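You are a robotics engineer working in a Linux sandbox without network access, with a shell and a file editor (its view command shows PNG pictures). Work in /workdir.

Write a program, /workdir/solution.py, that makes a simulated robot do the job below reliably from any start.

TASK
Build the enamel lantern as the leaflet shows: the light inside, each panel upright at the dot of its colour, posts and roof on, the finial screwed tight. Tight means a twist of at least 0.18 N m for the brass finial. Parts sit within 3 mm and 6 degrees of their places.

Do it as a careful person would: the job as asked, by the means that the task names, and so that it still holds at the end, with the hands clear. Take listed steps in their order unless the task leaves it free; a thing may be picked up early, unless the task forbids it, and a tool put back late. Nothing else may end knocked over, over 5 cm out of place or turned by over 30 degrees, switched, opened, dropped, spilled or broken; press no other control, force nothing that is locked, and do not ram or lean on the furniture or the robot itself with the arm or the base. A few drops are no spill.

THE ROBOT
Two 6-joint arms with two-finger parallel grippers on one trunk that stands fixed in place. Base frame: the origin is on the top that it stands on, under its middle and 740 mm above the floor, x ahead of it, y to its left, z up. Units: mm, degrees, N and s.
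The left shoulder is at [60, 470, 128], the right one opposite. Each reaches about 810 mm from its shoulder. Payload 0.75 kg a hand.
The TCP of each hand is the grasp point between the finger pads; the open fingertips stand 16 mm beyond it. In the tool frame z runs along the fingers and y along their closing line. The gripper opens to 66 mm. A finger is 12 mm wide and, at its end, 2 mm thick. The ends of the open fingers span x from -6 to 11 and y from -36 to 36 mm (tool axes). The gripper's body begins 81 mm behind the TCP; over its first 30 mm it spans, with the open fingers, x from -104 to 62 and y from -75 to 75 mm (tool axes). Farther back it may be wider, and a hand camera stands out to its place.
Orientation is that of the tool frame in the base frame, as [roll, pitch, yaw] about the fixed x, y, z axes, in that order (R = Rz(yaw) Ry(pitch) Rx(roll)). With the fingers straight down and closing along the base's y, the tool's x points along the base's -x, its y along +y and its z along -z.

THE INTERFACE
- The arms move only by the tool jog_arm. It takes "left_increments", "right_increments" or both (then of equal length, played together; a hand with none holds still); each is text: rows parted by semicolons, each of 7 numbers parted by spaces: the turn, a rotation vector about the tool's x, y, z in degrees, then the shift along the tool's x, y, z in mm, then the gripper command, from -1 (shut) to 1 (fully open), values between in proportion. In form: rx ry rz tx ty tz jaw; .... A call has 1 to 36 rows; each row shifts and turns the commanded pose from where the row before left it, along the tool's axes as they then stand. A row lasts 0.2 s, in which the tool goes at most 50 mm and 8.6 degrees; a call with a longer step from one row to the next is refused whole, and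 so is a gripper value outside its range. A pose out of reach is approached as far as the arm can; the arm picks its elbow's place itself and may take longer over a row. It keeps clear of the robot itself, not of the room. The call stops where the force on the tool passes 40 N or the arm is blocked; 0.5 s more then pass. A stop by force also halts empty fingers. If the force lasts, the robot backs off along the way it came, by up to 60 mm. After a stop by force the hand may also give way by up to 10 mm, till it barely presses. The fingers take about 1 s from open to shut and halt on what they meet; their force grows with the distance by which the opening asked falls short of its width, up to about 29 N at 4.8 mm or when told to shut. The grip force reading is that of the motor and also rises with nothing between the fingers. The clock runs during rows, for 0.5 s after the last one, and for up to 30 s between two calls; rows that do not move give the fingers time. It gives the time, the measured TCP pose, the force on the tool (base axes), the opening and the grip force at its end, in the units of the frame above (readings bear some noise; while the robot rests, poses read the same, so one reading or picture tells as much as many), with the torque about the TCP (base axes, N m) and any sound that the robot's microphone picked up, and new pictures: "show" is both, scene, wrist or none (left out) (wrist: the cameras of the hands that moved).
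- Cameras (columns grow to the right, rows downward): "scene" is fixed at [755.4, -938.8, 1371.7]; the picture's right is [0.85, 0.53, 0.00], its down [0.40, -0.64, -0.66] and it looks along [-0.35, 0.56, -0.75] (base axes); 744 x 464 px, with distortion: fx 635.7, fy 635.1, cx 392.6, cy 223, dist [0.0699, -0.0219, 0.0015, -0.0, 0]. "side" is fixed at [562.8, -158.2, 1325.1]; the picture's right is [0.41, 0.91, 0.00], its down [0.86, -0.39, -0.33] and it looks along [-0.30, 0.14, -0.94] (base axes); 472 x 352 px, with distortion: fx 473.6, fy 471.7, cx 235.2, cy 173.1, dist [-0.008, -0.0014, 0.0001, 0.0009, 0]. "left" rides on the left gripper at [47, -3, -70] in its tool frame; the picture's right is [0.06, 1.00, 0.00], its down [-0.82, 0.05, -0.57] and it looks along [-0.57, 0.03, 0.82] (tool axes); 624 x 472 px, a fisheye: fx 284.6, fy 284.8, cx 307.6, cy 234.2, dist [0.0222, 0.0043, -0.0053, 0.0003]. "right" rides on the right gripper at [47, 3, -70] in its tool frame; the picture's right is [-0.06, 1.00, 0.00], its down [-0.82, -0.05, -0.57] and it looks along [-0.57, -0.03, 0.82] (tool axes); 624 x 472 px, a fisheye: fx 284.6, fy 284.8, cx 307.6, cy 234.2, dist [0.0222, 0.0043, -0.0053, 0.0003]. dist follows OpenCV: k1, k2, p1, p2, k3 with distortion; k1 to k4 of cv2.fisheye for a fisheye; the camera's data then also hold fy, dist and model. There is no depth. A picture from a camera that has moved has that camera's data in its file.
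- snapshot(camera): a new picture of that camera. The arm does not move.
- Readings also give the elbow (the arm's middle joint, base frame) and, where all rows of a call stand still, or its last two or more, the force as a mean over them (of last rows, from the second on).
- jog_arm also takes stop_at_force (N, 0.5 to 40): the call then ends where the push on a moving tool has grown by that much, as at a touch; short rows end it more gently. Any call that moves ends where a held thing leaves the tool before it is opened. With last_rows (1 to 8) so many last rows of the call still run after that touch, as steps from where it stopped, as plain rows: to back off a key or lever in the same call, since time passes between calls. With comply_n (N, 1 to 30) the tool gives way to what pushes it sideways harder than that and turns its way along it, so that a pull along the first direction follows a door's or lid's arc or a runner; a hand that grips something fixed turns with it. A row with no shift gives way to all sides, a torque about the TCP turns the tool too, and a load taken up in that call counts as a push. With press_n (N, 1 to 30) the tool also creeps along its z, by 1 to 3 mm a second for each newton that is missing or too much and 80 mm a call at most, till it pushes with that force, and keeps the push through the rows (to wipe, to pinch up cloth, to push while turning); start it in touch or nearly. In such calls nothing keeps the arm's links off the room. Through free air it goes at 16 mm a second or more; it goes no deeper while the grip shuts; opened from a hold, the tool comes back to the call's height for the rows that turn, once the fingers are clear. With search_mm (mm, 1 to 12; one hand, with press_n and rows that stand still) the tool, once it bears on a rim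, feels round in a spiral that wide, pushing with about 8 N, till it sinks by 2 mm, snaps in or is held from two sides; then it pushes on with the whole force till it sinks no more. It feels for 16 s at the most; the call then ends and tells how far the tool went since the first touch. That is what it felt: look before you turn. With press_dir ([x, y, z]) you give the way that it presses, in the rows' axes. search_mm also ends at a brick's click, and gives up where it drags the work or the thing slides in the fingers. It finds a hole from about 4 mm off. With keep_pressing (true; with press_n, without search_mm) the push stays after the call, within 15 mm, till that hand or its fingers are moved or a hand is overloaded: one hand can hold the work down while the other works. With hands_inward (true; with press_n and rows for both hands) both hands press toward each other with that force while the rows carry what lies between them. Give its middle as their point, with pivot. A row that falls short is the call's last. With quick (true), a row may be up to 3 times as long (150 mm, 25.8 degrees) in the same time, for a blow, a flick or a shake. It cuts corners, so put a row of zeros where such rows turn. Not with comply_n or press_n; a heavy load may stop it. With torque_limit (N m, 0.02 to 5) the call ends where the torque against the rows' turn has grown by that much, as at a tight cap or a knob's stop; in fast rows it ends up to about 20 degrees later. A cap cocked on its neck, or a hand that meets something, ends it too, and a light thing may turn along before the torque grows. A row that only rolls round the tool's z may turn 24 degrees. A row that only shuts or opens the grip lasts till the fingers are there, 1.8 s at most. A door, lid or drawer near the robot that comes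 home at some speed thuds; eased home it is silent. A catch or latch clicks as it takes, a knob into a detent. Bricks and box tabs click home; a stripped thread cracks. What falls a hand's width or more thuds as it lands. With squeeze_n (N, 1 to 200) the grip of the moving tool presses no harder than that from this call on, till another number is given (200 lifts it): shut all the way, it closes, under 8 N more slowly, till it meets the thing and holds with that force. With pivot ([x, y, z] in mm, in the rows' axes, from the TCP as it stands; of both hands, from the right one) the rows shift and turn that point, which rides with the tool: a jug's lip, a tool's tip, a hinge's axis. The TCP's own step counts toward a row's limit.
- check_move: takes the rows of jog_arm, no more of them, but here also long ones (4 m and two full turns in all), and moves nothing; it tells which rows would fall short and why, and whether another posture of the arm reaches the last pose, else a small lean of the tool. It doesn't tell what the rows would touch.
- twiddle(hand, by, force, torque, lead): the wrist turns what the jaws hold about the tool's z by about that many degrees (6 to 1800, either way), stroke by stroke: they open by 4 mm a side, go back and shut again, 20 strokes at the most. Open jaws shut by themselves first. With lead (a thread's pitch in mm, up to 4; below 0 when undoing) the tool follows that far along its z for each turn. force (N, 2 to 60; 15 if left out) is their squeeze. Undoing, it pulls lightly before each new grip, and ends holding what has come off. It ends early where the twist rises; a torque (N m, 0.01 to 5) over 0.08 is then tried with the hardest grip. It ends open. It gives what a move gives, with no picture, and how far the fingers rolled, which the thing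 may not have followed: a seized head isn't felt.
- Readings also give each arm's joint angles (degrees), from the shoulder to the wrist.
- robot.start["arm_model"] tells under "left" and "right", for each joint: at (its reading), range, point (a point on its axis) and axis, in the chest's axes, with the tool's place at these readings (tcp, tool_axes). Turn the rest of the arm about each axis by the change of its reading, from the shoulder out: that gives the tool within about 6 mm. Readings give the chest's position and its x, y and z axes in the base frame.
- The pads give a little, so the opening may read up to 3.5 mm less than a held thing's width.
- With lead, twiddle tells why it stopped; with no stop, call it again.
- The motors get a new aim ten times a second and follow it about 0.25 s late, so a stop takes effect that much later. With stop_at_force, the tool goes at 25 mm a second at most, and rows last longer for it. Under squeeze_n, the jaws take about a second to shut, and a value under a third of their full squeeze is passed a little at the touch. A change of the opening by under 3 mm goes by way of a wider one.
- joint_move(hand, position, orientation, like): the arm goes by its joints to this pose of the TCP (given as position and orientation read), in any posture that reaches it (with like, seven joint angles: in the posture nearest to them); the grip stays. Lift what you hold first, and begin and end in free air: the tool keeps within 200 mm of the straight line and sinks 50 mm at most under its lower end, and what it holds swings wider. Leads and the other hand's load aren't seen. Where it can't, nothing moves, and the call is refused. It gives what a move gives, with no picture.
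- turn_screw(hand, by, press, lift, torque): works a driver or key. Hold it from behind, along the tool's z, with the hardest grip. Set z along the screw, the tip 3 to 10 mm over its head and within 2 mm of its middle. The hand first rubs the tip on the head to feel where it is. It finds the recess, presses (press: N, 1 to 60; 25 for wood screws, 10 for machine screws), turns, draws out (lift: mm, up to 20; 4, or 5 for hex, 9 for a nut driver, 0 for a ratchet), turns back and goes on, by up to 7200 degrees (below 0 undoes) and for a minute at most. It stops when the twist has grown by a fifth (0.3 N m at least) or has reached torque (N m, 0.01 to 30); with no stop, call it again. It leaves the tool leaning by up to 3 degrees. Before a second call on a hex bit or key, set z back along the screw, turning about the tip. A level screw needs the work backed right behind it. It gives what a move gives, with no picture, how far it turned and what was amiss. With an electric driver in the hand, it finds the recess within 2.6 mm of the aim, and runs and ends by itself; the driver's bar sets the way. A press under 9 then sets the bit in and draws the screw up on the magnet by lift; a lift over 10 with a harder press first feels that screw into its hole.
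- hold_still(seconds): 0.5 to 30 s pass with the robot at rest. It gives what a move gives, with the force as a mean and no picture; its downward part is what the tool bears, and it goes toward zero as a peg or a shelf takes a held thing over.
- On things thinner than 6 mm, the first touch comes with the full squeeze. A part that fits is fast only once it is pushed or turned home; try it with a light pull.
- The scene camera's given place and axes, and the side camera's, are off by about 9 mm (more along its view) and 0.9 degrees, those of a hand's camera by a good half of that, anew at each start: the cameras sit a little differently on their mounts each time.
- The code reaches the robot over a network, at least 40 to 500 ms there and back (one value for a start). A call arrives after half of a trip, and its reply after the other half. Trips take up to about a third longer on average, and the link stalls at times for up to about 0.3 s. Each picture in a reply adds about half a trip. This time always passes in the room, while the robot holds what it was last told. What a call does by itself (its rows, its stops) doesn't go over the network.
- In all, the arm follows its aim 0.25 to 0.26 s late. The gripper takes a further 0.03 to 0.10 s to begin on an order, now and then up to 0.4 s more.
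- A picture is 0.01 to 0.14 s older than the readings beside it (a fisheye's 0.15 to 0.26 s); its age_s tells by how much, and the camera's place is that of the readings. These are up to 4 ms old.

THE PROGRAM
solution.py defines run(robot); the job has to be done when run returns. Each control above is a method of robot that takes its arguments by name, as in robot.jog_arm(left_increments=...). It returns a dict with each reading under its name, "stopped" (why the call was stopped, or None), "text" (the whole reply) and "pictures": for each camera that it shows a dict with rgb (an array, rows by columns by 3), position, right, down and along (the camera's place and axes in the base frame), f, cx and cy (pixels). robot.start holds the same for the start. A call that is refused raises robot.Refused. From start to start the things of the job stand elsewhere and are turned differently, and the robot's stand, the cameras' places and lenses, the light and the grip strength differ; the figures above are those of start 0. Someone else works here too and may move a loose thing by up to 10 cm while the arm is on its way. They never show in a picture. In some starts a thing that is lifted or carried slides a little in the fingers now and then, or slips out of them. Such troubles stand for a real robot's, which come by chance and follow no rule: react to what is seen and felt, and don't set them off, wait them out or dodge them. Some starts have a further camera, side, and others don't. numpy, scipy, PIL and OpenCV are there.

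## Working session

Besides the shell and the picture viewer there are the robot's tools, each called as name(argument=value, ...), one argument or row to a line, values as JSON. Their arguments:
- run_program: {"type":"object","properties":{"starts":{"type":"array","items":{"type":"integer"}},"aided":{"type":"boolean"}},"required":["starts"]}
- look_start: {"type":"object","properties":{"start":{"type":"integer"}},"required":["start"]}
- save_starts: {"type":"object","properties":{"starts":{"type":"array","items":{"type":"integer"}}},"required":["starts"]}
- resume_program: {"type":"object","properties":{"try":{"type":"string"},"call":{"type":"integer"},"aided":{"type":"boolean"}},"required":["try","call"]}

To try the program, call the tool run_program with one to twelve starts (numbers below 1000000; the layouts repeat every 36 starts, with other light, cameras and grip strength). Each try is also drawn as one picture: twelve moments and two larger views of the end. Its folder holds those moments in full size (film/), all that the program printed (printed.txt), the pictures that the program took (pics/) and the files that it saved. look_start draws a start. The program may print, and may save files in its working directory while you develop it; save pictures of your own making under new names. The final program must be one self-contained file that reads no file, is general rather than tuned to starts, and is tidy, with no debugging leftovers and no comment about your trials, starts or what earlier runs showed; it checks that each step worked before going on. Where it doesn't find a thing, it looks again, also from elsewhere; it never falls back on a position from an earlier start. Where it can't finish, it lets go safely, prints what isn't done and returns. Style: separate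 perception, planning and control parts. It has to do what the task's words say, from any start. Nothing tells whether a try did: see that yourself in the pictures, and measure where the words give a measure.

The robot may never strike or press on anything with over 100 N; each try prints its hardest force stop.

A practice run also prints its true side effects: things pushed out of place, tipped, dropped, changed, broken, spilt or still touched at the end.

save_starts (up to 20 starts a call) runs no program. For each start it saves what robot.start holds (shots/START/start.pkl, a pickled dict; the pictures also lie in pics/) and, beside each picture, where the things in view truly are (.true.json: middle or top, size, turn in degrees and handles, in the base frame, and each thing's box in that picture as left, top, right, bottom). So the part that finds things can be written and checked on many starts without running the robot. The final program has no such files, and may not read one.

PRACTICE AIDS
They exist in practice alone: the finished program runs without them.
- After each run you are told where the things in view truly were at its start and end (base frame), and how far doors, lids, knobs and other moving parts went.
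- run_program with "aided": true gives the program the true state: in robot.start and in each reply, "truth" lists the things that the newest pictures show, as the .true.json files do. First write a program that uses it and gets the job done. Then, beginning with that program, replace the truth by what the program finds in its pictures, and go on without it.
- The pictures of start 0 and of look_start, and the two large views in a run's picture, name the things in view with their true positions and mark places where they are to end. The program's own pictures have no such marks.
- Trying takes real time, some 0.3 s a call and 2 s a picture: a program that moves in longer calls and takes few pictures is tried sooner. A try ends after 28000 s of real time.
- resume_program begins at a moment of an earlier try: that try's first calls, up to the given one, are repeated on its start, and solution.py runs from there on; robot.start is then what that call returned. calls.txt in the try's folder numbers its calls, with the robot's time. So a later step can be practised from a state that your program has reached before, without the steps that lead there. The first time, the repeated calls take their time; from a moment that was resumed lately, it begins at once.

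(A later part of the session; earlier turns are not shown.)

```bash
cd /workdir; cat src/40_perception.py
```

```text
# ----------------------------------------------------------------------------------------------
# Perception
# ----------------------------------------------------------------------------------------------

def sample(image, pixels):
    """The image's values at pixels given as an array of rows by columns by 2."""
    return cv2.remap(image, pixels.astype(np.float32), None, cv2.INTER_LINEAR, borderMode=cv2.BORDER_REPLICATE)


def hue_within(hue, low, high, soft):
    return ramp(abs(wrapped(hue - (low + high) / 2)), (high - low) / 2 + soft, (high - low) / 2)


# How much a pixel looks like each material, from its hue, saturation and value.
COLOURS = {
    "brass": lambda h, s, v: hue_within(h, 30, 62, 8) * ramp(s, 0.3, 0.5) * ramp(v, 0.15, 0.3),
    "gleam": lambda h, s, v: ramp(v - cv2.GaussianBlur(v, (0, 0), 3), -0.02, 0.12),
    "grey": lambda h, s, v: np.maximum(ramp(s, 0.22, 0.12), ramp(v, 0.3, 0.2)),
    "red": lambda h, s, v: hue_within(h, -14, 12, 8) * ramp(s, 0.25, 0.45) * ramp(v, 0.1, 0.2),
    "blue": lambda h, s, v: hue_within(h, 215, 260, 12) * ramp(s, 0.25, 0.45) * ramp(v, 0.05, 0.12),
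    "teal": lambda h, s, v: hue_within(h, 158, 195, 10) * ramp(s, 0.35, 0.6) * ramp(v, 0.05, 0.12),
    "cream": lambda h, s, v: hue_within(h, 33, 65, 10) * ramp(s, 0.55, 0.42) * ramp(s, 0.03, 0.1) * ramp(v, 0.4, 0.55),
    "pale": lambda h, s, v: ramp(s, 0.5, 0.38) * ramp(v, 0.5, 0.68) * (1 - hue_within(h, 100, 180, 20) * ramp(s, 0.1, 0.2)),
    "yellow": lambda h, s, v: hue_within(h, 38, 62, 8) * ramp(s, 0.2, 0.4) * ramp(v, 0.12, 0.25),
    "enamel": lambda h, s, v: np.max([COLOURS[name](h, s, v) for name in ("brass", "blue", "teal")], 0),
}
ENAMELS = tuple(PANELS)
LEANS = sorted(np.arange(-8, 8.1, 0.25), key=abs)


class View:
    """A hand camera's picture and where it was taken."""

    def __init__(self, arm, joints, opening, picture):
        self.arm, self.joints, self.opening = arm, joints, opening
        self.rgb = np.asarray(picture["rgb"], np.float32)
        self.focal = np.array([picture["f"], picture["fy"]])
        self.centre = np.array([picture["cx"], picture["cy"]])
        self.distortion = np.r_[np.asarray(picture["dist"])[::-1], 1]
        self.colours = {}
        self.refresh()

    def refresh(self):
        """Takes over the arm's present calibration."""
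        self.tool = self.arm.pose(self.joints)
        self.camera = self.tool @ self.arm.mount
        self.eye = self.camera[:3, 3]
        blind = np.ones(self.rgb.shape[:2], np.uint8)
        cv2.circle(blind, tuple(map(int, self.centre)), int(1.14 * self.focal[0]), 0, -1)
        blind[[0, -1]] = blind[:, [0, -1]] = 1
        self.field = 1 - cv2.dilate(blind, np.ones((9, 9))).astype(np.float32)
        for outline in Fingers(self.opening).outlines():
            cv2.fillPoly(blind, [np.round(self.project(carry(self.tool, outline))).astype(np.int32)], 1)
        self.clear = 1 - cv2.dilate(blind, np.ones((9, 9))).astype(np.float32)

    def project(self, points):
        seen = (points - self.eye) @ self.camera[:3, :3]
        radius = np.hypot(seen[..., 0], seen[..., 1]) + 1e-9
        angle = np.minimum(np.arctan2(radius, seen[..., 2]), 1.7)
        scale = angle * np.polyval(self.distortion, angle * angle) / radius
        return seen[..., :2] * scale[..., None] * self.focal + self.centre

    def shows(self, points, blockers=()):
        """Which points are in the picture and hidden neither by a finger nor by these solids."""
        pixels = self.project(points)[None]
        between = abs((points - self.tool[:3, 3]) @ self.tool[:3, 1]) < self.opening / 2 + 2
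        shown = np.where(between, sample(self.field, pixels)[0], sample(self.clear, pixels)[0]) > 0.5
        for solid in blockers:
            shown &= ~solid.hides(self.eye, points)
        return shown

    def edges_of(self, shape, pose, blockers):
        edges = shape.edges(carry(inv(pose), self.eye))
        return edges.where(self.shows(carry(pose, edges.points), blockers)) if len(edges.points) else edges

    def colour(self, name):
        if name not in self.colours:
            smooth = cv2.GaussianBlur(self.rgb / 255, (0, 0), 0.7)
            hsv = cv2.split(cv2.cvtColor(smooth, cv2.COLOR_RGB2HSV))
            self.colours[name] = COLOURS[name](*hsv).astype(np.float32)
        return self.colours[name]

    def normals(self, edges, pose):
        """The edges' pixels, and the outward normals there."""
        pixels = self.project(carry(pose, edges.points))
        along = unit(self.project(carry(pose, edges.points + 0.05 * edges.along)) - pixels)
        outward = self.project(carry(pose, edges.points + 0.05 * edges.outward)) - pixels
        normals = along[:, ::-1] * [-1, 1]
        return pixels, normals * np.where((normals * outward).sum(1) < 0, -1, 1)[:, None]

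    def find_edges(self, edges, pixels, normals, reach):
        """Seeks an edge along each normal: how far off it lies in pixels, and its contrast."""
        step, span = 0.25, 3
        offsets = np.arange(-reach - 1, reach + 1.01, step)
        across = normals[:, None, ::-1] * [-1, 1]
        line = pixels[:, None] + offsets[:, None] * normals[:, None]
        profile = sum(cv2.remap(self.rgb, (line + k * across).astype(np.float32), None, cv2.INTER_CUBIC,
                                borderMode=cv2.BORDER_REPLICATE) for k in (-1, 0, 1)) / 3
        drop = edges.drop((profile[:, :-2 * span] - profile[:, 2 * span:]).swapaxes(0, 1)).T
        offsets = offsets[span:-span]
        middle = drop[:, 1:-1]
        peaks = np.where((middle >= drop[:, :-2]) & (middle > drop[:, 2:]), middle, 0)
        best = (peaks * np.exp(-0.5 * (offsets[1:-1] / (0.8 * reach)) ** 2)).argmax(1)
        rows = np.arange(len(best))
        before, at, after = (drop[rows, best + k] for k in range(3))
        fine = np.clip(0.5 * (before - after) / np.minimum(before - 2 * at + after, -1e-6), -1, 1)
        return offsets[best + 1] + step * fine, peaks[rows, best]


class Fit(namedtuple("Fit", "pose sought share support information")):
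    """sought: the number of edge samples in view; share: the part of them that were found where the
    pose puts them; support: their number, weighed by how sharp and how near they are; information:
    the inverse covariance of the pose's twist about the pivot."""

    @property
    def confirms(self):
        return self.share > 0.45 and self.support > 15

    @property
    def refutes(self):
        return self.share < 0.35 and self.sought > 60


WIDE = (7, 5, 4, 3, 2, 1.5, 1.5)  # how far from a shape its edges are sought, round by round, in pixels


def fit_edges(shape, guess, views, spread, reaches=WIDE, blockers=(), pivot=None, prior=None, masked=True):
    """Moves a shape from the guess till its edges lie on those in the views.

    The pose is expected to differ from the prior (else the guess) by a twist of about `spread`, in
    the frame `pivot` (else its own)."""
    prior = guess if prior is None else prior
    pivot = prior if pivot is None else pivot
    inner = inv(pivot) @ prior
    state = twist(inv(pivot) @ guess @ inv(inner))
    information = stiffness = np.diag(1 / np.square(spread))
    noise = 0.5 if len(views) == 1 else 1.0
    errors, sought = np.zeros(0), 0
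    for step, reach in enumerate(reaches):
        pose = pivot @ motion(state) @ inner
        if step in (0, 3):
            shown = [view.edges_of(shape, pose, blockers) if masked else shape.edges(None) for view in views]
        matches, sought = [], sum(len(edges.points) for edges in shown)
        for view, edges in zip(views, shown):
            if len(edges.points):
                pixels, normals = view.normals(edges, pose)
                offsets, contrast = view.find_edges(edges, pixels, normals, reach)
                good = contrast > 9
                matches.append((view, edges.points[good], (pixels + offsets[:, None] * normals)[good],
                                normals[good], ramp(contrast[good], 0, 35)))
        if not sum(len(match[1]) for match in matches):
            return Fit(pose, sought, 0.0, 0, stiffness)

        moved = np.array([pivot @ motion(state + nudge) @ inner for nudge in 0.01 * np.eye(7, 6, -1)])
        misses = np.hstack([((view.project(carry_each(moved, points)) - pixels) * normals).sum(2)
                            for view, points, pixels, normals, _ in matches])
        errors, slopes = misses[0], (misses[1:] - misses[0]).T / 0.01
        trust = np.concatenate([match[4] for match in matches])
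        change = np.zeros(6)
        for scale in (0.6, 0.4, 0.3, 0.25, 0.25):
            weights = trust / (1 + ((errors + slopes @ change) / (2 * noise * scale * reach)) ** 2) / noise ** 2
            information = slopes.T @ (weights[:, None] * slopes) + stiffness
            change = -np.linalg.solve(information, slopes.T @ (weights * errors) + stiffness @ state)
        state, errors = state + change, errors + slopes @ change
    support = trust @ np.exp(-0.5 * (errors / noise) ** 2)
    share = (abs(errors) < 1.5 * noise).sum() / sought
    return Fit(pivot @ motion(state) @ inner, sought, share, support, information)


def search(marks, views, stances, low, high, step=2.5, known=(), count=4, apart=10):
    """The best places for a shape's marks between two corners (x, y), as a list of poses.

    Each stance is a pose at x = y = 0.  The outlines of the known solids are left out of the pictures."""
    margin = int(max(norm(carry(stance, points)[:, :2], axis=1).max()
                     for stance in stances for _, _, points in marks) / step) + 2
    xs, ys = (np.arange(a - margin * step, b + (margin + 1) * step, step) for a, b in zip(low, high))
    cells = np.stack(np.meshgrid(xs, ys, [0.0], indexing="ij"), -1)[:, :, 0]
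    size = len(xs) - 2 * margin, len(ys) - 2 * margin
    masks = [uncovered(view, known) for view in views]
    names = sorted({name for name, _, _ in marks})
    layers = {}

    def layer(level):
        if level not in layers:
            pixels = [view.project(cells + level * step * Z) for view in views]
            seen = [sample(mask, p) for mask, p in zip(masks, pixels)]
            total = np.maximum(sum(seen), min(2, len(views)))
            layers[level] = {name: sum(s * sample(view.colour(name), p)
                                       for view, p, s in zip(views, pixels, seen)) / total for name in names}
        return layers[level]

    scores = np.zeros((len(stances), *size), np.float32)
    for score, stance in zip(scores, stances):
        for name, weight, points in marks:
            places = np.round(carry(stance, points) / step).astype(int) + [margin, margin, 0]
            score += weight / len(places) * sum(layer(k)[name][i:i + size[0], j:j + size[1]] for i, j, k in places)
    cells, found = cells[margin:-margin, margin:-margin], []
    while len(found) < count and scores.max() > 0:
        index, i, j = np.unravel_index(scores.argmax(), scores.shape)
        found.append(shifted(stances[index], cells[i, j]))
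        near = norm(cells - cells[i, j], axis=2) < apart
        for score, stance in zip(scores, stances):
            if angle_between(stance[:3, 2], stances[index][:3, 2]) < 20:
                score[near] = 0
    return found


def marks_score(marks, poses, views, masks):
    """For each pose of a shape, how well the views show the colours that mark it."""
    scores = np.zeros(len(poses))
    for name, weight, points in marks:
        pixels = [view.project(carry_each(poses, points)) for view in views]
        seen = [sample(mask, p) for mask, p in zip(masks, pixels)]
        shown = sum(s * sample(view.colour(name), p) for view, p, s in zip(views, pixels, seen))
        scores += weight * (shown / np.maximum(sum(seen), min(2, len(views)))).mean(1)
    return scores


def picture_score(panel, poses, view):
    """For each pose, how well the view correlates with the picture on the panel's near face."""
    behind = ((view.eye - poses[:, :3, 3]) * poses[:, :3, 0]).sum(1) < 0
    faces = np.where(behind[:, None, None], poses @ spun(180), poses)
    opponents = np.array([[0.4, 1, 0.6], [0.4, -1, 0.6], [0.4, 0, -1.2]], np.float32)
    seen = sample(view.rgb, view.project(carry_each(faces, panel.FACE))).reshape(-1, *panel.picture.shape)
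    seen, painted, scores = seen @ opponents, panel.picture[None] @ opponents, 0
    for axes in ((1, 2), 1):  # against the whole face's mean colour, and against each row's
        a, b = (values - values.mean(axes, keepdims=True) for values in (seen, painted))
        scores += 0.5 * (a * b).sum((1, 2, 3)) / np.sqrt((a * a).sum((1, 2, 3)) * (b * b).sum() + 1e3)
    return scores


def outline_score(shape, poses, view, blockers):
    """For each of some poses near the first, how much sharper the view is across the edges than along them."""
    edges = view.edges_of(shape, poses[0], blockers)
    if not len(edges.points):
        return np.zeros(len(poses))
    normals, pixels = view.normals(edges, poses[0])[1], view.project(carry_each(poses, edges.points))
    across, along = (sample(view.rgb, pixels - step) - sample(view.rgb, pixels + step)
                     for step in (normals, normals[:, ::-1] * [-1, 1]))
    drop = edges.drop(across) - 0.7 * norm(along, axis=2)
    return (drop / (abs(drop) + 25)).mean(1)


def shake(score, centre, width, rounds):
    """Shakes a twist, less and less, toward where it scores best: (score, twist)."""
    chance, scatter = np.random.default_rng(0), np.diag(np.square(width))
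    for _ in range(rounds):
        trials = np.vstack([centre, chance.multivariate_normal(centre, scatter, 160)])
        scores = score(trials)
        best = np.argsort(scores)[-16:]
        steps, centre = trials[best] - centre, trials[best].mean(0)
        scatter = 0.25 * scatter + 0.9 * np.cov(steps.T) + 0.1 * steps.T @ steps / len(steps)
    return scores[best].mean(), centre


def polish(shape, pose, views, spread, known=()):
    """Moves a pose to where the shape's marks score best: (score, pose)."""
    masks = [uncovered(view, known) for view in views]
    pivot, inner = pose @ frame(position=shape.middle), frame(position=-shape.middle)
    score, best = shake(lambda trials: marks_score(shape.marks, pivot @ motions(trials) @ inner, views, masks)
                        - 0.004 * ((trials / spread) ** 2).sum(1), np.zeros(6), spread, 10)
    return score, pivot @ motion(best) @ inner


# colours and outline tell, from 0 to about 1, how much what is seen there looks like the part.
Sighting = namedtuple("Sighting", "pose colours outline")


def track(part, guess, view, spread, pivot=None, blockers=()):
    """Finds a part in one view, where it has moved from the guess by a twist of about `spread` in the
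    frame `pivot` (else about its middle)."""
    spread = np.array(spread, float)
    pivot = guess @ frame(position=part.middle) if pivot is None else pivot
    inner, weight = inv(pivot) @ guess, 0.3 if part.picture is None else 1.0
    marks = shown_marks(part, guess, view, blockers)

    def colours(poses):
        if part.picture is None:
            return marks_score(marks, poses, [view], [view.field])
        return picture_score(part, poses, view)

    def score(trials):
        poses = pivot @ motions(trials) @ inner
        return (weight * colours(poses) + 1.5 * outline_score(part, poses, view, blockers)
                - 0.05 * np.log1p(((5 * trials / (spread + 3)) ** 2).sum(1)) - 0.01 * ((trials / spread) ** 2).sum(1))

    trials = np.random.default_rng(0).normal(0, spread, (600, 6))
    scores, starts = colours(pivot @ motions(trials) @ inner), [np.zeros(6)]
    for _ in range(2):
        starts.append(trials[scores.argmax()])
        scores[norm((trials - starts[-1]) / (spread + 1), axis=1) < 0.8] = -1
    width = np.minimum(spread, 0.7 + spread / 5)
    rough = max((shake(score, start, width, 5) for start in starts), key=lambda found: found[0])[1]
    pose = pivot @ motion(shake(score, rough, width / 3, 3)[1]) @ inner
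    pose = fit_edges(part, pose, [view], np.minimum(spread, 0.7), (2, 1.5, 1.5), blockers, pivot).pose
    return Sighting(pose, colours(pose[None])[0], 1.5 * outline_score(part, pose[None], view, blockers)[0])


def uncovered(view, solids):
    """The part of a view that shows neither the fingers nor these solids."""
    mask = view.clear.copy()
    for solid in solids:
        hull = cv2.convexHull(np.round(view.project(solid.outline())).astype(np.int32))
        cv2.fillConvexPoly(mask, hull, 0)
        cv2.polylines(mask, [hull], True, 0, 3)
    return mask


def try_place(part, pose, views, known, slop):
    """Refines a place where a part may be: how well it then matches the views, and its pose."""
    score, rough = polish(part, pose, views, slop, known)
    if score < 0.4:
        return 0, pose
    fit = fit_edges(part, rough, views, slop, (9, 6, 4, 3, 2, 1.5), known, rough @ frame(position=part.middle))
    sound = fit.share > 0.35 and angle_between(fit.pose[:3, 2], rough[:3, 2]) < 35
    return score + fit.share if sound else 0, fit.pose


def find_parts(part, count, views, stances, low, high, known):
    """The poses of up to so many parts that the known solids do not account for."""
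    found, before = [], -1
    while before < len(found) < count:
        before = len(found)
        for pose in search(part.marks, views, stances, low, high, 3.0, known, count + 5, 0.7 * part.width):
            if len(found) < count and all(solid.distance(carry(pose, part.middle)) > 5 for solid in known):
                slop = part.slop if pose[2, 2] > 0.99 else loose_slop(part)
                match, pose = try_place(part, pose, views, known, slop)
                if match > 1:
                    found.append(pose)
                    known = known + [solid.moved(pose) for solid in part.solids]
    return found


def loose_slop(part):
    return np.maximum(part.slop, (8, 8, 0, 4, 4, 4))


def find_stance(part, near, span, views, known):
    """The pose of a part that may lie any way round, within a span of a point; None if the views show none."""
    poses = search(part.marks, views, part.rests(fallen=True), near[:2] - span, near[:2] + span, known=known, count=12)
    match, pose = max((try_place(part, pose, views, known, loose_slop(part)) for pose in poses),
                      key=lambda tried: tried[0], default=(0, None))
    if match < 1:
        return None
    middle = frame(position=part.middle)
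    if part.picture is not None:
        both = np.array([pose, pose @ middle @ spun(180, X) @ inv(middle)])
        pose = both[sum(picture_score(part, both, view) for view in views).argmax()]
    if pose[2, 2] > 0 and norm(pose[:2, 2]) * part.height < 5:
        return levelled(pose @ middle) @ inv(middle)
    return pose


def find_pushed(shape, pose, view, riders, known):
    """The pose of the base or the roof, which may have been pushed along the table with the parts
    that ride on it, each given with its pose on the shape; None if the view does not show it."""
    def fit_at(guess):
        blockers = known + [solid.moved(guess @ seat) for part, seat in riders for solid in part.solids]
        return fit_edges(shape, guess, [view], [0.4, 0.4, 3, 4, 4, 2], (5, 4, 3, 3, 2, 1.5, 1.5), blockers)

    place = pose[:3, 3] * [1, 1, 0]
    stances = [shifted(pose @ spun(yaw), -place) for yaw in range(-28, 30, 4)]
    marks = shape.marks + [(name, weight / 4, carry(seat, points)) for part, seat in riders if part is POST
                           for name, weight, points in part.marks]
    guesses = [pose, *search(marks, [view], stances, place[:2] - 120, place[:2] + 120, 2.0, known, count=8)]
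    fit = max(map(fit_at, guesses), key=lambda fit: fit.share * fit.support)
    return fit.pose if fit.share > 0.56 and fit.support > 40 else None


def plain_spots(views, known):
    """Points on the table round which the views show one even surface."""
    spots = grid(range(60, 331, 30), range(-390, 391, 30), [0])
    discs = spots[:, None] + rings((8, 16, 24), (TRAY_TOP / 2,), 16)
    unevenness = []
    for view in views:
        pixels = view.project(discs)
        seen = np.log(sample(cv2.GaussianBlur(view.rgb, (0, 0), 1.5), pixels) + 20)
        shown = sample(uncovered(view, known), pixels).min(1) > 0.5
        unevenness.append(np.where(shown, np.ptp(seen, axis=1).max(1), np.inf))
    return spots[np.sort(unevenness, axis=0)[1] < 0.22]


def colour_shares(points, facing, views, blockers):
    """How much these points on a flat face, with this normal, look like each of the enamel's colours."""
    total, weight = np.zeros(len(ENAMELS)), 1e-6
    for view in views:
        shown = view.shows(points, blockers) * ramp(abs(unit(view.eye - points) @ facing), 0.15, 0.6)
        total += [shown @ sample(view.colour(name), view.project(points)[None])[0] for name in ENAMELS]
        weight += shown.sum()
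    return total / weight


def deal_colours(shares):
    """Names the colour of each row of shares so that no colour comes more than twice."""
    rows, columns = linear_sum_assignment(np.repeat(shares, 2, axis=1), maximize=True)
    return [ENAMELS[column // 2] for column in columns]


def squared(part, held):
    """A part's pose in the tool frame as the shut fingers leave it: centred and flat on the pads."""
    pads = carry(inv(held), PAD)
    across = held[:3, 1] if isinstance(part, Panel) else unit(Y - held[1, 2] * held[:3, 2])
    across = across * np.sign(across[1])
    rotation = turn(unit(np.cross(across, Y)) * angle_between(across, Y)) @ held[:3, :3]
    position = PAD - rotation @ pads
    return frame(rotation, position * [1, 0, 1])


def shown_marks(part, pose, view, blockers):
    """Those of a part's marks that the view shows."""
    marks = [(name, weight, points[view.shows(carry(pose, points), blockers)]) for name, weight, points in part.marks]
    return [mark for mark in marks if len(mark[2])]


def presence(part, pose, view, blockers):
    """How much the view shows of a part's own colour at this pose, and how much of it is in view."""
    name, _, points = part.marks[0]
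    points = carry(pose, points)
    shown = view.shows(points, blockers)
    return np.array([shown @ sample(view.colour(name), view.project(points)[None])[0], shown.sum()]) / len(points)


def lean_scores(panel, pose, view, blockers):
    """For each of LEANS, how well the view shows the panel leaning by that much in its slot."""
    hinge = frame(position=panel.entry / 2 * Z)
    poses = np.array([pose @ hinge @ spun(lean, Y) @ inv(hinge) for lean in LEANS])
    shown = view.shows(carry(pose, panel.enamel), blockers).mean()
    return ramp(shown, 0.1, 0.5) * (0.5 * picture_score(panel, poses, view)
                                    + 1.5 * outline_score(panel, poses, view, blockers))


def sight_mount(view):
    """The camera's place on the hand, as the outline of the fingers in this view tells it."""
    fingers = Fingers(view.opening)
    edges = fingers.edges(None)
    shade = cv2.GaussianBlur(np.log(view.rgb.mean(2) + 15), (0, 0), 1.5)
    normals = view.normals(edges, view.tool)[1]
    offset = np.zeros(3)
    for step, steps in ((2.0, (7, 7, 13)), (0.6, (3, 3, 4))):
        lattice = np.array(list(itertools.product(*(range(-n, n + 1) for n in steps))))
        trials = offset + step * lattice @ view.arm.mount[:3, :3].T
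        pixels = view.project(carry(view.tool, edges.points + trials[:, None]))
        rise = sample(shade, pixels + 2 * normals) - sample(shade, pixels - 2 * normals)
        offset = trials[np.clip(rise, -1, 1).mean(1).argmax()]
    pivot = shifted(view.camera, view.tool[:3, :3] @ offset)
    found = fit_edges(fingers, view.tool @ frame(position=offset), [view], [0.3] * 3 + [3] * 3,
                      pivot=pivot, masked=False)
    return found._replace(pose=inv(found.pose) @ view.camera)


def calibrate_mount(arm, views):
    """Sets the camera's place on the hand from the views that show the fingers well; tells if any does."""
    fits = [sight_mount(view) for view in views]
    good = [twist(inv(arm.mount) @ fit.pose) for fit in fits if fit.share > 0.6]
    if good:
        arm.mount = arm.mount @ motion(np.median(good, 0))
        for view in views:
            view.refresh()
    return bool(good)


def calibrate_arms(arms, views, fits):
    """Sets the arms' errors so that all views show one base standing on the table.

    Returns that base's pose and how far each view is from it, in standard deviations."""
    mounts = [arm.mount for arm in arms]
    base = levelled(fits[0].pose)
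    base[2, 3] = 0
    for floor in (0.7, 0.09, 0.09):
        seen = [inv(view.camera) @ nearest_turn(fit.pose, base, 60) for view, fit in zip(views, fits)]
        noise = np.diag(np.square([floor, floor, 0.06, 0.3, 0.3, 0.35]))
        whitening = [inv(np.linalg.cholesky(inv(fit.information) + noise)) for fit in fits]
        base, errors = adjust_arms(arms, mounts, base, list(zip(views, seen, whitening)))
        for view in views:
            view.refresh()
        fits = [fit_edges(Base(), base, [view], [1, 1, 1, 3, 3, 3]) for view in views]
    return base, errors


def adjust_arms(arms, mounts, base, sightings):
    """The least-squares step of calibrate_arms."""
    spread = np.array([1.5, 0.7, 0.5, 2.5, 1.2, 4, 4, 4, 3, 0.15, 0.15, 0.15, 0.5, 0.5, 0.8])

    def apply(values):
        for arm, mount, own in zip(arms, mounts, values[3:].reshape(len(arms), -1) * spread):
            arm.offsets, arm.shift, arm.mount = own[:6], own[6:9], mount @ motion(own[9:])
        return base @ motion([0, 0, *values[:3], 0])

    def misses(values):
        moved = apply(values)
        return np.array([whitening @ twist(inv(view.arm.pose(view.joints) @ view.arm.mount @ pose) @ moved)
                         for view, pose, whitening in sightings])

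    values = np.zeros(3 + len(arms) * len(spread))
    for loss in ("linear", "soft_l1", "cauchy"):
        values = least_squares(lambda v: np.r_[misses(v).ravel(), v[3:]], values, loss=loss, f_scale=2.5,
                               max_nfev=8).x
    errors = norm(misses(values), axis=1)
    return apply(values), errors


def spot_base(view, around, span):
    """Seeks the bare base within a span of a point, with an arm not yet calibrated: a fit, or None."""
    base = Base(with_rod=False)
    stances = [shifted(spun(yaw), z * Z) for yaw in range(0, 60, 4) for z in (-15, 0, 15)]
    for pose in search(base.marks, [view], stances, around[:2] - span, around[:2] + span, 2.0, count=5):
        pose = polish(base, pose, [view], [4, 4, 2, 3, 3, 6])[1]
        fit = fit_edges(base, pose, [view], [4, 4, 4, 10, 10, 10], (4, 3, 3, 2, 2, 1.5, 1.5))
        if fit.share > 0.7 and fit.support > 110:
            return fit
    return None


def nearest_turn(pose, to, period):
    """The pose, turned about its z axis by whole periods to lie as near as can be to another."""
    apart = bearing((inv(pose) @ to)[:3, 0])
    return pose @ spun(apart - wrapped(apart, period))
```

```bash
cd /workdir; cat src/50_planning.py
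```

```text
# ----------------------------------------------------------------------------------------------
# Planning
# ----------------------------------------------------------------------------------------------

ROW_SHIFT, ROW_TURN = 42.0, 11.0  # the most that the tool goes in one row
TRANSIT_MARGIN = 16.0


def gaps(balls, solids):
    """Each ball's distance from the nearest solid, up to 50 mm."""
    least = np.full(len(balls), 50.0)
    low, high = balls[:, :3].min(0) - 90, balls[:, :3].max(0) + 90
    for solid in solids:
        middle = solid.pose[:3, 3]
        if norm(np.clip(middle, low, high) - middle) < norm(solid.half):
            least = np.minimum(least, solid.distance(balls[:, :3]) - balls[:, 3])
    return least


def carry_balls(pose, balls):
    return np.c_[carry(pose, balls[:, :3]), balls[:, 3]]


def link_balls(arm, joints):
    corner, elbow, wrist, _ = arm.links(joints + arm.offsets)
    across = 28 * unit(np.cross(Z, wrist - arm.shoulder))
    return np.vstack([*((*(at + side), 32) for at in (corner, elbow) for side in (across, -across)),
                      ball_row((*elbow, 42), (*wrist, 36), 7)])


def straight(arm, start, pose, count):
    """Readings at so many even steps of the tool's straight way to a pose; None if out of range."""
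    first = arm.pose(start)
    swing = twist(inv(first) @ pose)[:3]
    path = [arm.joints(frame(first[:3, :3] @ turn(swing * part), first[:3, 3] * (1 - part) + pose[:3, 3] * part),
                       spare=-4) for part in np.linspace(0, 1, count + 1)[1:]]
    return None if any(joints is None for joints in path) else [start, *path]


def rows_needed(arm, a, b):
    poses = [arm.drawn_pose(joints) for joints in np.linspace(a, b, 4)]
    steps = np.array([twist(inv(p) @ q) for p, q in zip(poses, poses[1:])])
    return 3 * max(norm(steps[:, :3], axis=1).max() / ROW_TURN, norm(steps[:, 3:], axis=1).max() / ROW_SHIFT)


class Router:
    """Finds ways for an arm among solids, with its fingers at an opening and a load in them."""

    def __init__(self, arm, solids, opening, load=np.zeros((0, 4))):
        self.arm, self.solids = arm, solids
        self.balls = np.vstack([finger_balls(opening), BODY_BALLS, load])

    def clearance(self, *postures):
        balls = [b for joints in postures for b in (carry_balls(self.arm.pose(joints), self.balls),
                                                    link_balls(self.arm, joints))]
        return gaps(np.vstack(balls), self.solids).min()

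    def column(self, joints):
        """The readings on the way straight up from here, as far as that is free."""
        column, least = [joints], min(self.clearance(joints) - 2.5, TRANSIT_MARGIN)
        for height in range(12, 300, 12):
            above = self.arm.stretched_joints(shifted(self.arm.pose(joints), height * Z), spare=-4)
            if above is None or abs(above - column[-1]).max() > 15 or self.clearance(above) < least:
                break
            column.append(above)
        return column

    def is_free(self, a, b, margin):
        count = int(3.5 * rows_needed(self.arm, a, b)) + 2
        postures = np.linspace(a, b, count)
        return all(self.clearance(*postures[k::4]) > margin for k in range(min(4, count)))

    def route(self, start, goal):
        """The legs of a short free way, each a list of readings; None if there is none."""
        for margin in (TRANSIT_MARGIN, TRANSIT_MARGIN / 2):
            if self.is_free(start, goal, margin):
                return [[start, goal]]
            legs = self.detour(self.column(start), self.column(goal), margin)
            if legs:
                return legs
        return None

    def any_route(self, start, goal):
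        """The same, by way of the arm's rest if there is no shorter one."""
        legs = self.route(start, goal)
        if legs is None:
            there, back = self.route(start, self.arm.rest), self.route(self.arm.rest, goal)
            legs = there + back if there and back else None
        return legs

    def detour(self, up, down, margin):
        """Up one column, across by way of at most two further points, and down the other."""
        def exits(column):
            free = [k for k, joints in enumerate(column) if self.clearance(joints) > margin + 1]
            return sorted({*free[:1], *free[1::3], *free[-1:]})

        rises, falls = exits(up), exits(down)
        if not rises or not falls:
            return None
        nodes = [up[k] for k in rises] + [down[k] for k in falls] + self.waypoints(up[0], down[0], margin)
        size, first = len(nodes), len(rises)
        places = np.array([self.arm.drawn_pose(joints)[:3, 3] for joints in nodes])
        cost = 3 + np.hypot(norm(places[:, None] - places, axis=2) / ROW_SHIFT,
                            norm(np.array(nodes)[:, None] - nodes, axis=2) / ROW_TURN / 2)
        enter, leave = np.full(size, np.inf), np.full(size, np.inf)
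        enter[:first], leave[first:first + len(falls)] = 0.3 * np.array(rises), 0.3 * np.array(falls)
        tested = set()
        while len(tested) < 400:
            totals, steps = enter, []
            for _ in range(3):
                options = totals[:, None] + np.where(np.eye(size), 0, cost)
                steps.append(options.argmin(0))
                totals = options.min(0)
            if np.isinf((totals + leave).min()):
                break
            way = [int((totals + leave).argmin())]
            for step in reversed(steps):
                way.insert(0, int(step[way[0]]))
            hops = [(a, b) for a, b in zip(way, way[1:]) if a != b]
            for a, b in set(hops) - tested:
                tested.add((a, b))
                if not self.is_free(nodes[a], nodes[b], margin):
                    cost[a, b] = np.inf
            if all(np.isfinite(cost[hop]) for hop in hops):
                legs = [up[:rises[way[0]] + 1], *([nodes[a], nodes[b]] for a, b in hops),
                        down[falls[way[-1] - first]::-1]]
                return [leg for leg in legs if len(leg) > 1]
        return None

    def waypoints(self, start, goal, margin):
        points = []
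        for part, up, angle in itertools.product((0.3, 0.7), (0, 70, 150), (None, 0, 90, 180, 270)):
            offset = up * Z + (0 if angle is None else 100 * heading(angle))
            joints = self.arm.joints(shifted(self.arm.pose(start + part * (goal - start)), offset))
            if joints is not None and self.clearance(joints) > margin + 4:
                points.append(joints)
        return points


def look_pose(arm, target, rotation, distance, above=12):
    """The tool's pose that shows the target so many degrees above the picture's middle."""
    ray = rotation @ arm.mount[:3, :3] @ turn(above * X) @ Z
    return frame(rotation, target - distance * ray - rotation @ arm.mount[:3, 3])


def look_options(router, target, distance, leans=(-15, 5, 25), rolls=(-20, 0, 20)):
    """Readings at which the camera sees the target from that far."""
    options = []
    for yaw, lean, roll in itertools.product(range(-180, 180, 30), leans, rolls):
        joints = router.arm.joints(look_pose(router.arm, target, tool_rotation(yaw, lean, roll), distance), 4)
        if joints is not None and abs(joints[5]) < 125 and router.clearance(joints) > TRANSIT_MARGIN + 4:
            options.append(joints)
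    return options


def spread_out(options, features, count):
    """So many options whose features lie far apart, the first option among them."""
    features = np.array(features)
    chosen = [0]
    while len(chosen) < min(count, len(options)):
        chosen.append(int(norm(features[:, None] - features[chosen], axis=2).min(1).argmax()))
    return [options[k] for k in chosen]


def viewpoints(router, start, target, distance, count, **angles):
    """Up to so many readings that show the target from different sides, one of them near the start."""
    options = sorted(look_options(router, target, distance, **angles), key=lambda joints: abs(joints - start).max())
    eyes = [(router.arm.pose(joints) @ router.arm.mount)[:3, 3] for joints in options]
    return spread_out(options, eyes, count) if options else []


def tour(start, postures):
    """The postures in the order that takes the least turning."""
    return min(itertools.permutations(postures),
               key=lambda order: abs(np.diff([start, *order], axis=0)).max(1).sum())


STRADDLE = 42.0  # the opening that takes in a panel however it leans
RUN_UP, HOVER = 30.0, 4.0  # how far above a part or its seat the hand takes aim, and checks its aim


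@dataclass(eq=False)
class Thing:
    """One of the kit's parts and what is known of it."""
    part: Part
    pose: np.ndarray
    seat: np.ndarray = None  # its pose in the base's frame, once it is fitted
    home: np.ndarray = None  # where it was taken from the table
    lost: bool = False  # whether it has to be sought before its pose can be trusted

    def __str__(self):
        return self.part.name

    @property
    def solids(self):
        return [solid.moved(self.pose) for solid in self.part.solids]

    @property
    def middle(self):
        return carry(self.pose, self.part.middle)


class World:
    """What is known of the table."""
    UNSEEN = Solid.box((-100, -420, -400), (400, 420, 195))  # where things may stand before they are found

    def __init__(self):
        self.base_pose, self.dots = None, None
        self.things, self.clutter = [], []
        self.spots = None  # where a thing can be set down; known once the table has been surveyed

    def set_base(self, pose):
        self.base_pose = pose
        for thing in self.fitted():
            thing.pose = pose @ thing.seat

    def set_seat(self, thing, pose):
        thing.pose, thing.seat = pose, inv(self.base_pose) @ pose

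    def fitted(self, kind=Part):
        return [thing for thing in self.things if thing.seat is not None and isinstance(thing.part, kind)]

    @property
    def roof(self):
        """The roof once it is on, else None."""
        return next(iter(self.fitted(Roof)), None)

    def loose(self, part):
        return [thing for thing in self.things if thing.seat is None and thing.part is part]

    def is_open(self, part, seat):
        return not any(thing.part is part and norm(thing.seat[:2, 3] - seat[:2, 3]) < 20 for thing in self.fitted())

    def thing_solids(self, without=None):
        return [solid for thing in self.things if thing is not without and not thing.lost for solid in thing.solids]

    def solids(self, without=None):
        return [solid.moved(self.base_pose) for solid in BASE.solids] + self.thing_solids(without)

    def obstacles(self, without=None):
        if self.spots is None:
            return [TABLE, *FIXTURES, self.UNSEEN]
        lost = [solid for thing in self.things if thing.lost for solid in thing.solids]
        return [TABLE, *FIXTURES, *self.clutter, *lost, *self.solids(without)]


def leaflet_steps(world, arms):
    """The parts and their seats in the leaflet's order.  Round the base the places farthest from the
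    arm come first, so that the hand need not reach over what is built."""
    def far_first(side, seat):
        far = max(range(6), key=lambda k: norm((world.base_pose @ seat(k))[:3, 3] - arms[side].shoulder))
        return (far + np.array([0, 1, -1, 2, -2, 3])) % 6

    return [(LIGHT, frame(position=BASE.PLATE * Z)),
            *((PANELS[world.dots[k]], BASE.slot(k)) for k in far_first("right", BASE.slot)),
            *((POST, BASE.pin(k)) for k in far_first("left", BASE.pin)),
            (ROOF, frame(position=ROOF.SEAT * Z)), (FINIAL, frame(position=FINIAL.THREAD_START * Z))]


def way_in(part, goal):
    """A part's poses on its way to a goal: where it takes aim, where it turns straight down, where
    its aim is checked, and where it is let go."""
    offsets = ((part.aside, 0, part.entry + part.run_up), (0, 0, part.entry + 3 * HOVER),
               (0, 0, part.entry + HOVER), (0, 0, max(part.release, 0)))
    return [goal @ frame(position=offset) for offset in offsets]


def way_down(pose, height=RUN_UP):
    return [shifted(pose, height * Z), pose]


def effort(router, poses, slack, room):
    """How awkward it is to lead the tool through these poses; infinite where that cannot be done with
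    so many degrees of slack at the joints and so much room round the hand."""
    corners = []
    for pose in poses:
        corners.append(router.arm.joints(pose, spare=slack))
        if corners[-1] is None:
            return np.inf
    steps = [joints for a, b, p, q in zip(corners, corners[1:], poses, poses[1:])
             for joints in np.linspace(a, b, 2 + int(norm(p[:3, 3] - q[:3, 3]) / 20))]
    gap = router.clearance(*steps)
    spare = np.minimum(corners - JOINT_LOW, JOINT_HIGH - corners).min(0)
    if gap <= room:
        return np.inf
    return 8 / (gap + 1) + ramp(spare, 18, 0).sum() + abs(corners[-1][5]) / 400


def ranked_holds(router, part, way, grip, slack, room=None):
    """The turns of a grip that lead a part along a way, as (effort, hold) with the easiest first."""
    room = max(0.3 * slack, -0.5) if room is None else room
    holds = [spun(angle) @ grip for angle in part.turns]
    rated = [(effort(router, [pose @ hold for pose in way], slack, room), hold) for hold in holds]
    return sorted((pair for pair in rated if np.isfinite(pair[0])), key=lambda pair: pair[0])


def carrier(arm, world, thing, held):
    """The router for an arm that carries the thing at this pose in the tool frame."""
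    return Router(arm, world.obstacles(thing), thing.part.width, carry_balls(held, thing.part.balls))


def plan_delivery(arm, world, thing, held, start, way, spin):
    """The spin, this one if it will do, with which a carried thing gets to a way and along it."""
    placer, router = Router(arm, world.obstacles(thing), thing.part.width + 4), carrier(arm, world, thing, held)
    for slack in (2, -2):
        holds = [hold for _, hold in ranked_holds(placer, thing.part, way, spin @ inv(held), slack)]
        holds.sort(key=lambda hold: not np.allclose(hold @ held, spin))
        for hold in holds[:4]:
            if router.any_route(start, arm.joints(way[0] @ hold, slack)):
                return hold @ held
    return None


# hold: the tool's pose in the part's frame; spin: the part's turn about its axis on the way.
Transfer = namedtuple("Transfer", "side thing hold spin way")


def plan_transfer(arms, world, things, way, choices, slack):
    """The easiest transfer of one of these like things along a way, by one of these grips, with the
    first arm that can do it; None if none can."""
    part = things[0].part
    for arm in arms:
        options, places = [], {}
        for thing, (rank, choice) in itertools.product(things, enumerate(choices)):
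            picker, placer = (Router(arm, world.obstacles(thing), part.width + gap) for gap in (part.gape, 4))
            picks = ranked_holds(picker, part, way_down(thing.pose), choice, slack)[:2]
            if picks and rank not in places:
                places[rank] = ranked_holds(placer, part, way, choice, slack)[:3]
            options += [(a + b + 0.25 * rank, thing, pick, place) for a, pick in picks for b, place in places[rank]]
        for _, thing, pick, place in sorted(options, key=lambda option: option[0])[:12]:
            start, goal = arm.joints(way_down(thing.pose)[0] @ pick), arm.joints(way[0] @ place)
            if (carrier(arm, world, thing, inv(pick)).route(start, goal)
                    and Router(arm, world.obstacles(), part.opening).route(arm.rest, start)):
                return Transfer(arm.side, thing, pick, place @ inv(pick), way)
    return None


def free_spots(world, thing, stances):
    """Ways down to the spots where there is room for the thing in one of these stances, the nearest first."""
    obstacles = world.obstacles(thing)[1:]
    poses = [shifted(stance, spot) for spot in sorted(world.spots, key=lambda spot: norm(spot - thing.middle))
             for stance in stances]
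    return (way_down(pose, RUN_UP + TRAY_TOP) for pose in poses
            if gaps(carry_balls(pose, thing.part.balls), obstacles).min() > 25)


def plan_staging(arms, world, thing, stances, onward, slack):
    """The transfer that sets a thing down in one of these stances, at a spot where it can easily be
    taken by one of the onward grips, each given as (arm, grip); None if there is none."""
    part = thing.part
    routers = {arm: Router(arm, world.obstacles(thing), part.opening) for arm in arms}
    choices = [choice for choice in part.table_grips if any(
        ranked_holds(router, part, way_down(thing.pose), choice, slack) for router in routers.values())]
    for ease in (16, 8) if choices else ():
        downs = (down for down in free_spots(world, thing, stances) if any(
            len(ranked_holds(routers[arm], part, down, choice, ease, 1)) > len(part.turns) / 12 for arm, choice in onward))
        for down in itertools.islice(downs, 25):
            transfer = plan_transfer(arms, world, [thing], down, choices, slack)
            if transfer:
                return transfer
    return None


def plan_fetch(arms, world, things, way):
    """The next transfer that gets one of these like things toward a way: along it if that can be done,
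    else to a spot where the thing is stood up, else to one where it lies the right way for that."""
    thing, part = things[0], things[0].part
    arms = sorted(arms, key=lambda arm: norm(arm.shoulder - thing.middle))
    for slack in (5, 2):
        fitting = [(arm, choice) for arm in arms for choice in part.grips
                   if ranked_holds(Router(arm, world.obstacles(thing), part.width + 4), part, way, choice, slack)]
        transfer = (plan_transfer(arms, world, things, way, part.grips, slack)
                    or plan_staging(arms, world, thing, [np.eye(4)], fitting, slack))
        if transfer:
            return transfer
    transfer = plan_staging(arms, world, thing, part.lying, list(itertools.product(arms, part.raising_grips)), 2)
    if transfer is None:
        raise Trouble(f"the {thing} cannot be brought to its place from where it is")
    return transfer


def wrist_range(arm, pose):
    """The ends of the longest turn about its own axis that the hand can make at this place."""
    router, joints = Router(arm, FIXTURES, FULL_OPENING), arm.drawn_joints(pose)
    runs = itertools.groupby(range(-160, 161, 10),
                             lambda angle: router.clearance(np.r_[joints[:5], arm.sign * angle]) > 14)
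    longest = max((list(run) for free, run in runs if free), key=len)
    return longest[0], longest[-1]


def plan_straddle(arm, world, panel):
    """The effort and the hold with which open fingers come down on both faces of a standing panel."""
    router = Router(arm, world.obstacles(panel), STRADDLE)
    options = [(cost + 0.02 * abs(lean) + 0.1 * abs(roll), hold)
               for lean, roll in itertools.product(range(-30, 31, 10), (0, 8, -8))
               for cost, hold in ranked_holds(router, panel.part, way_down(panel.pose), grip(105, lean, roll, 90), 3)]
    return min(options, key=lambda option: option[0], default=(np.inf, None))
```

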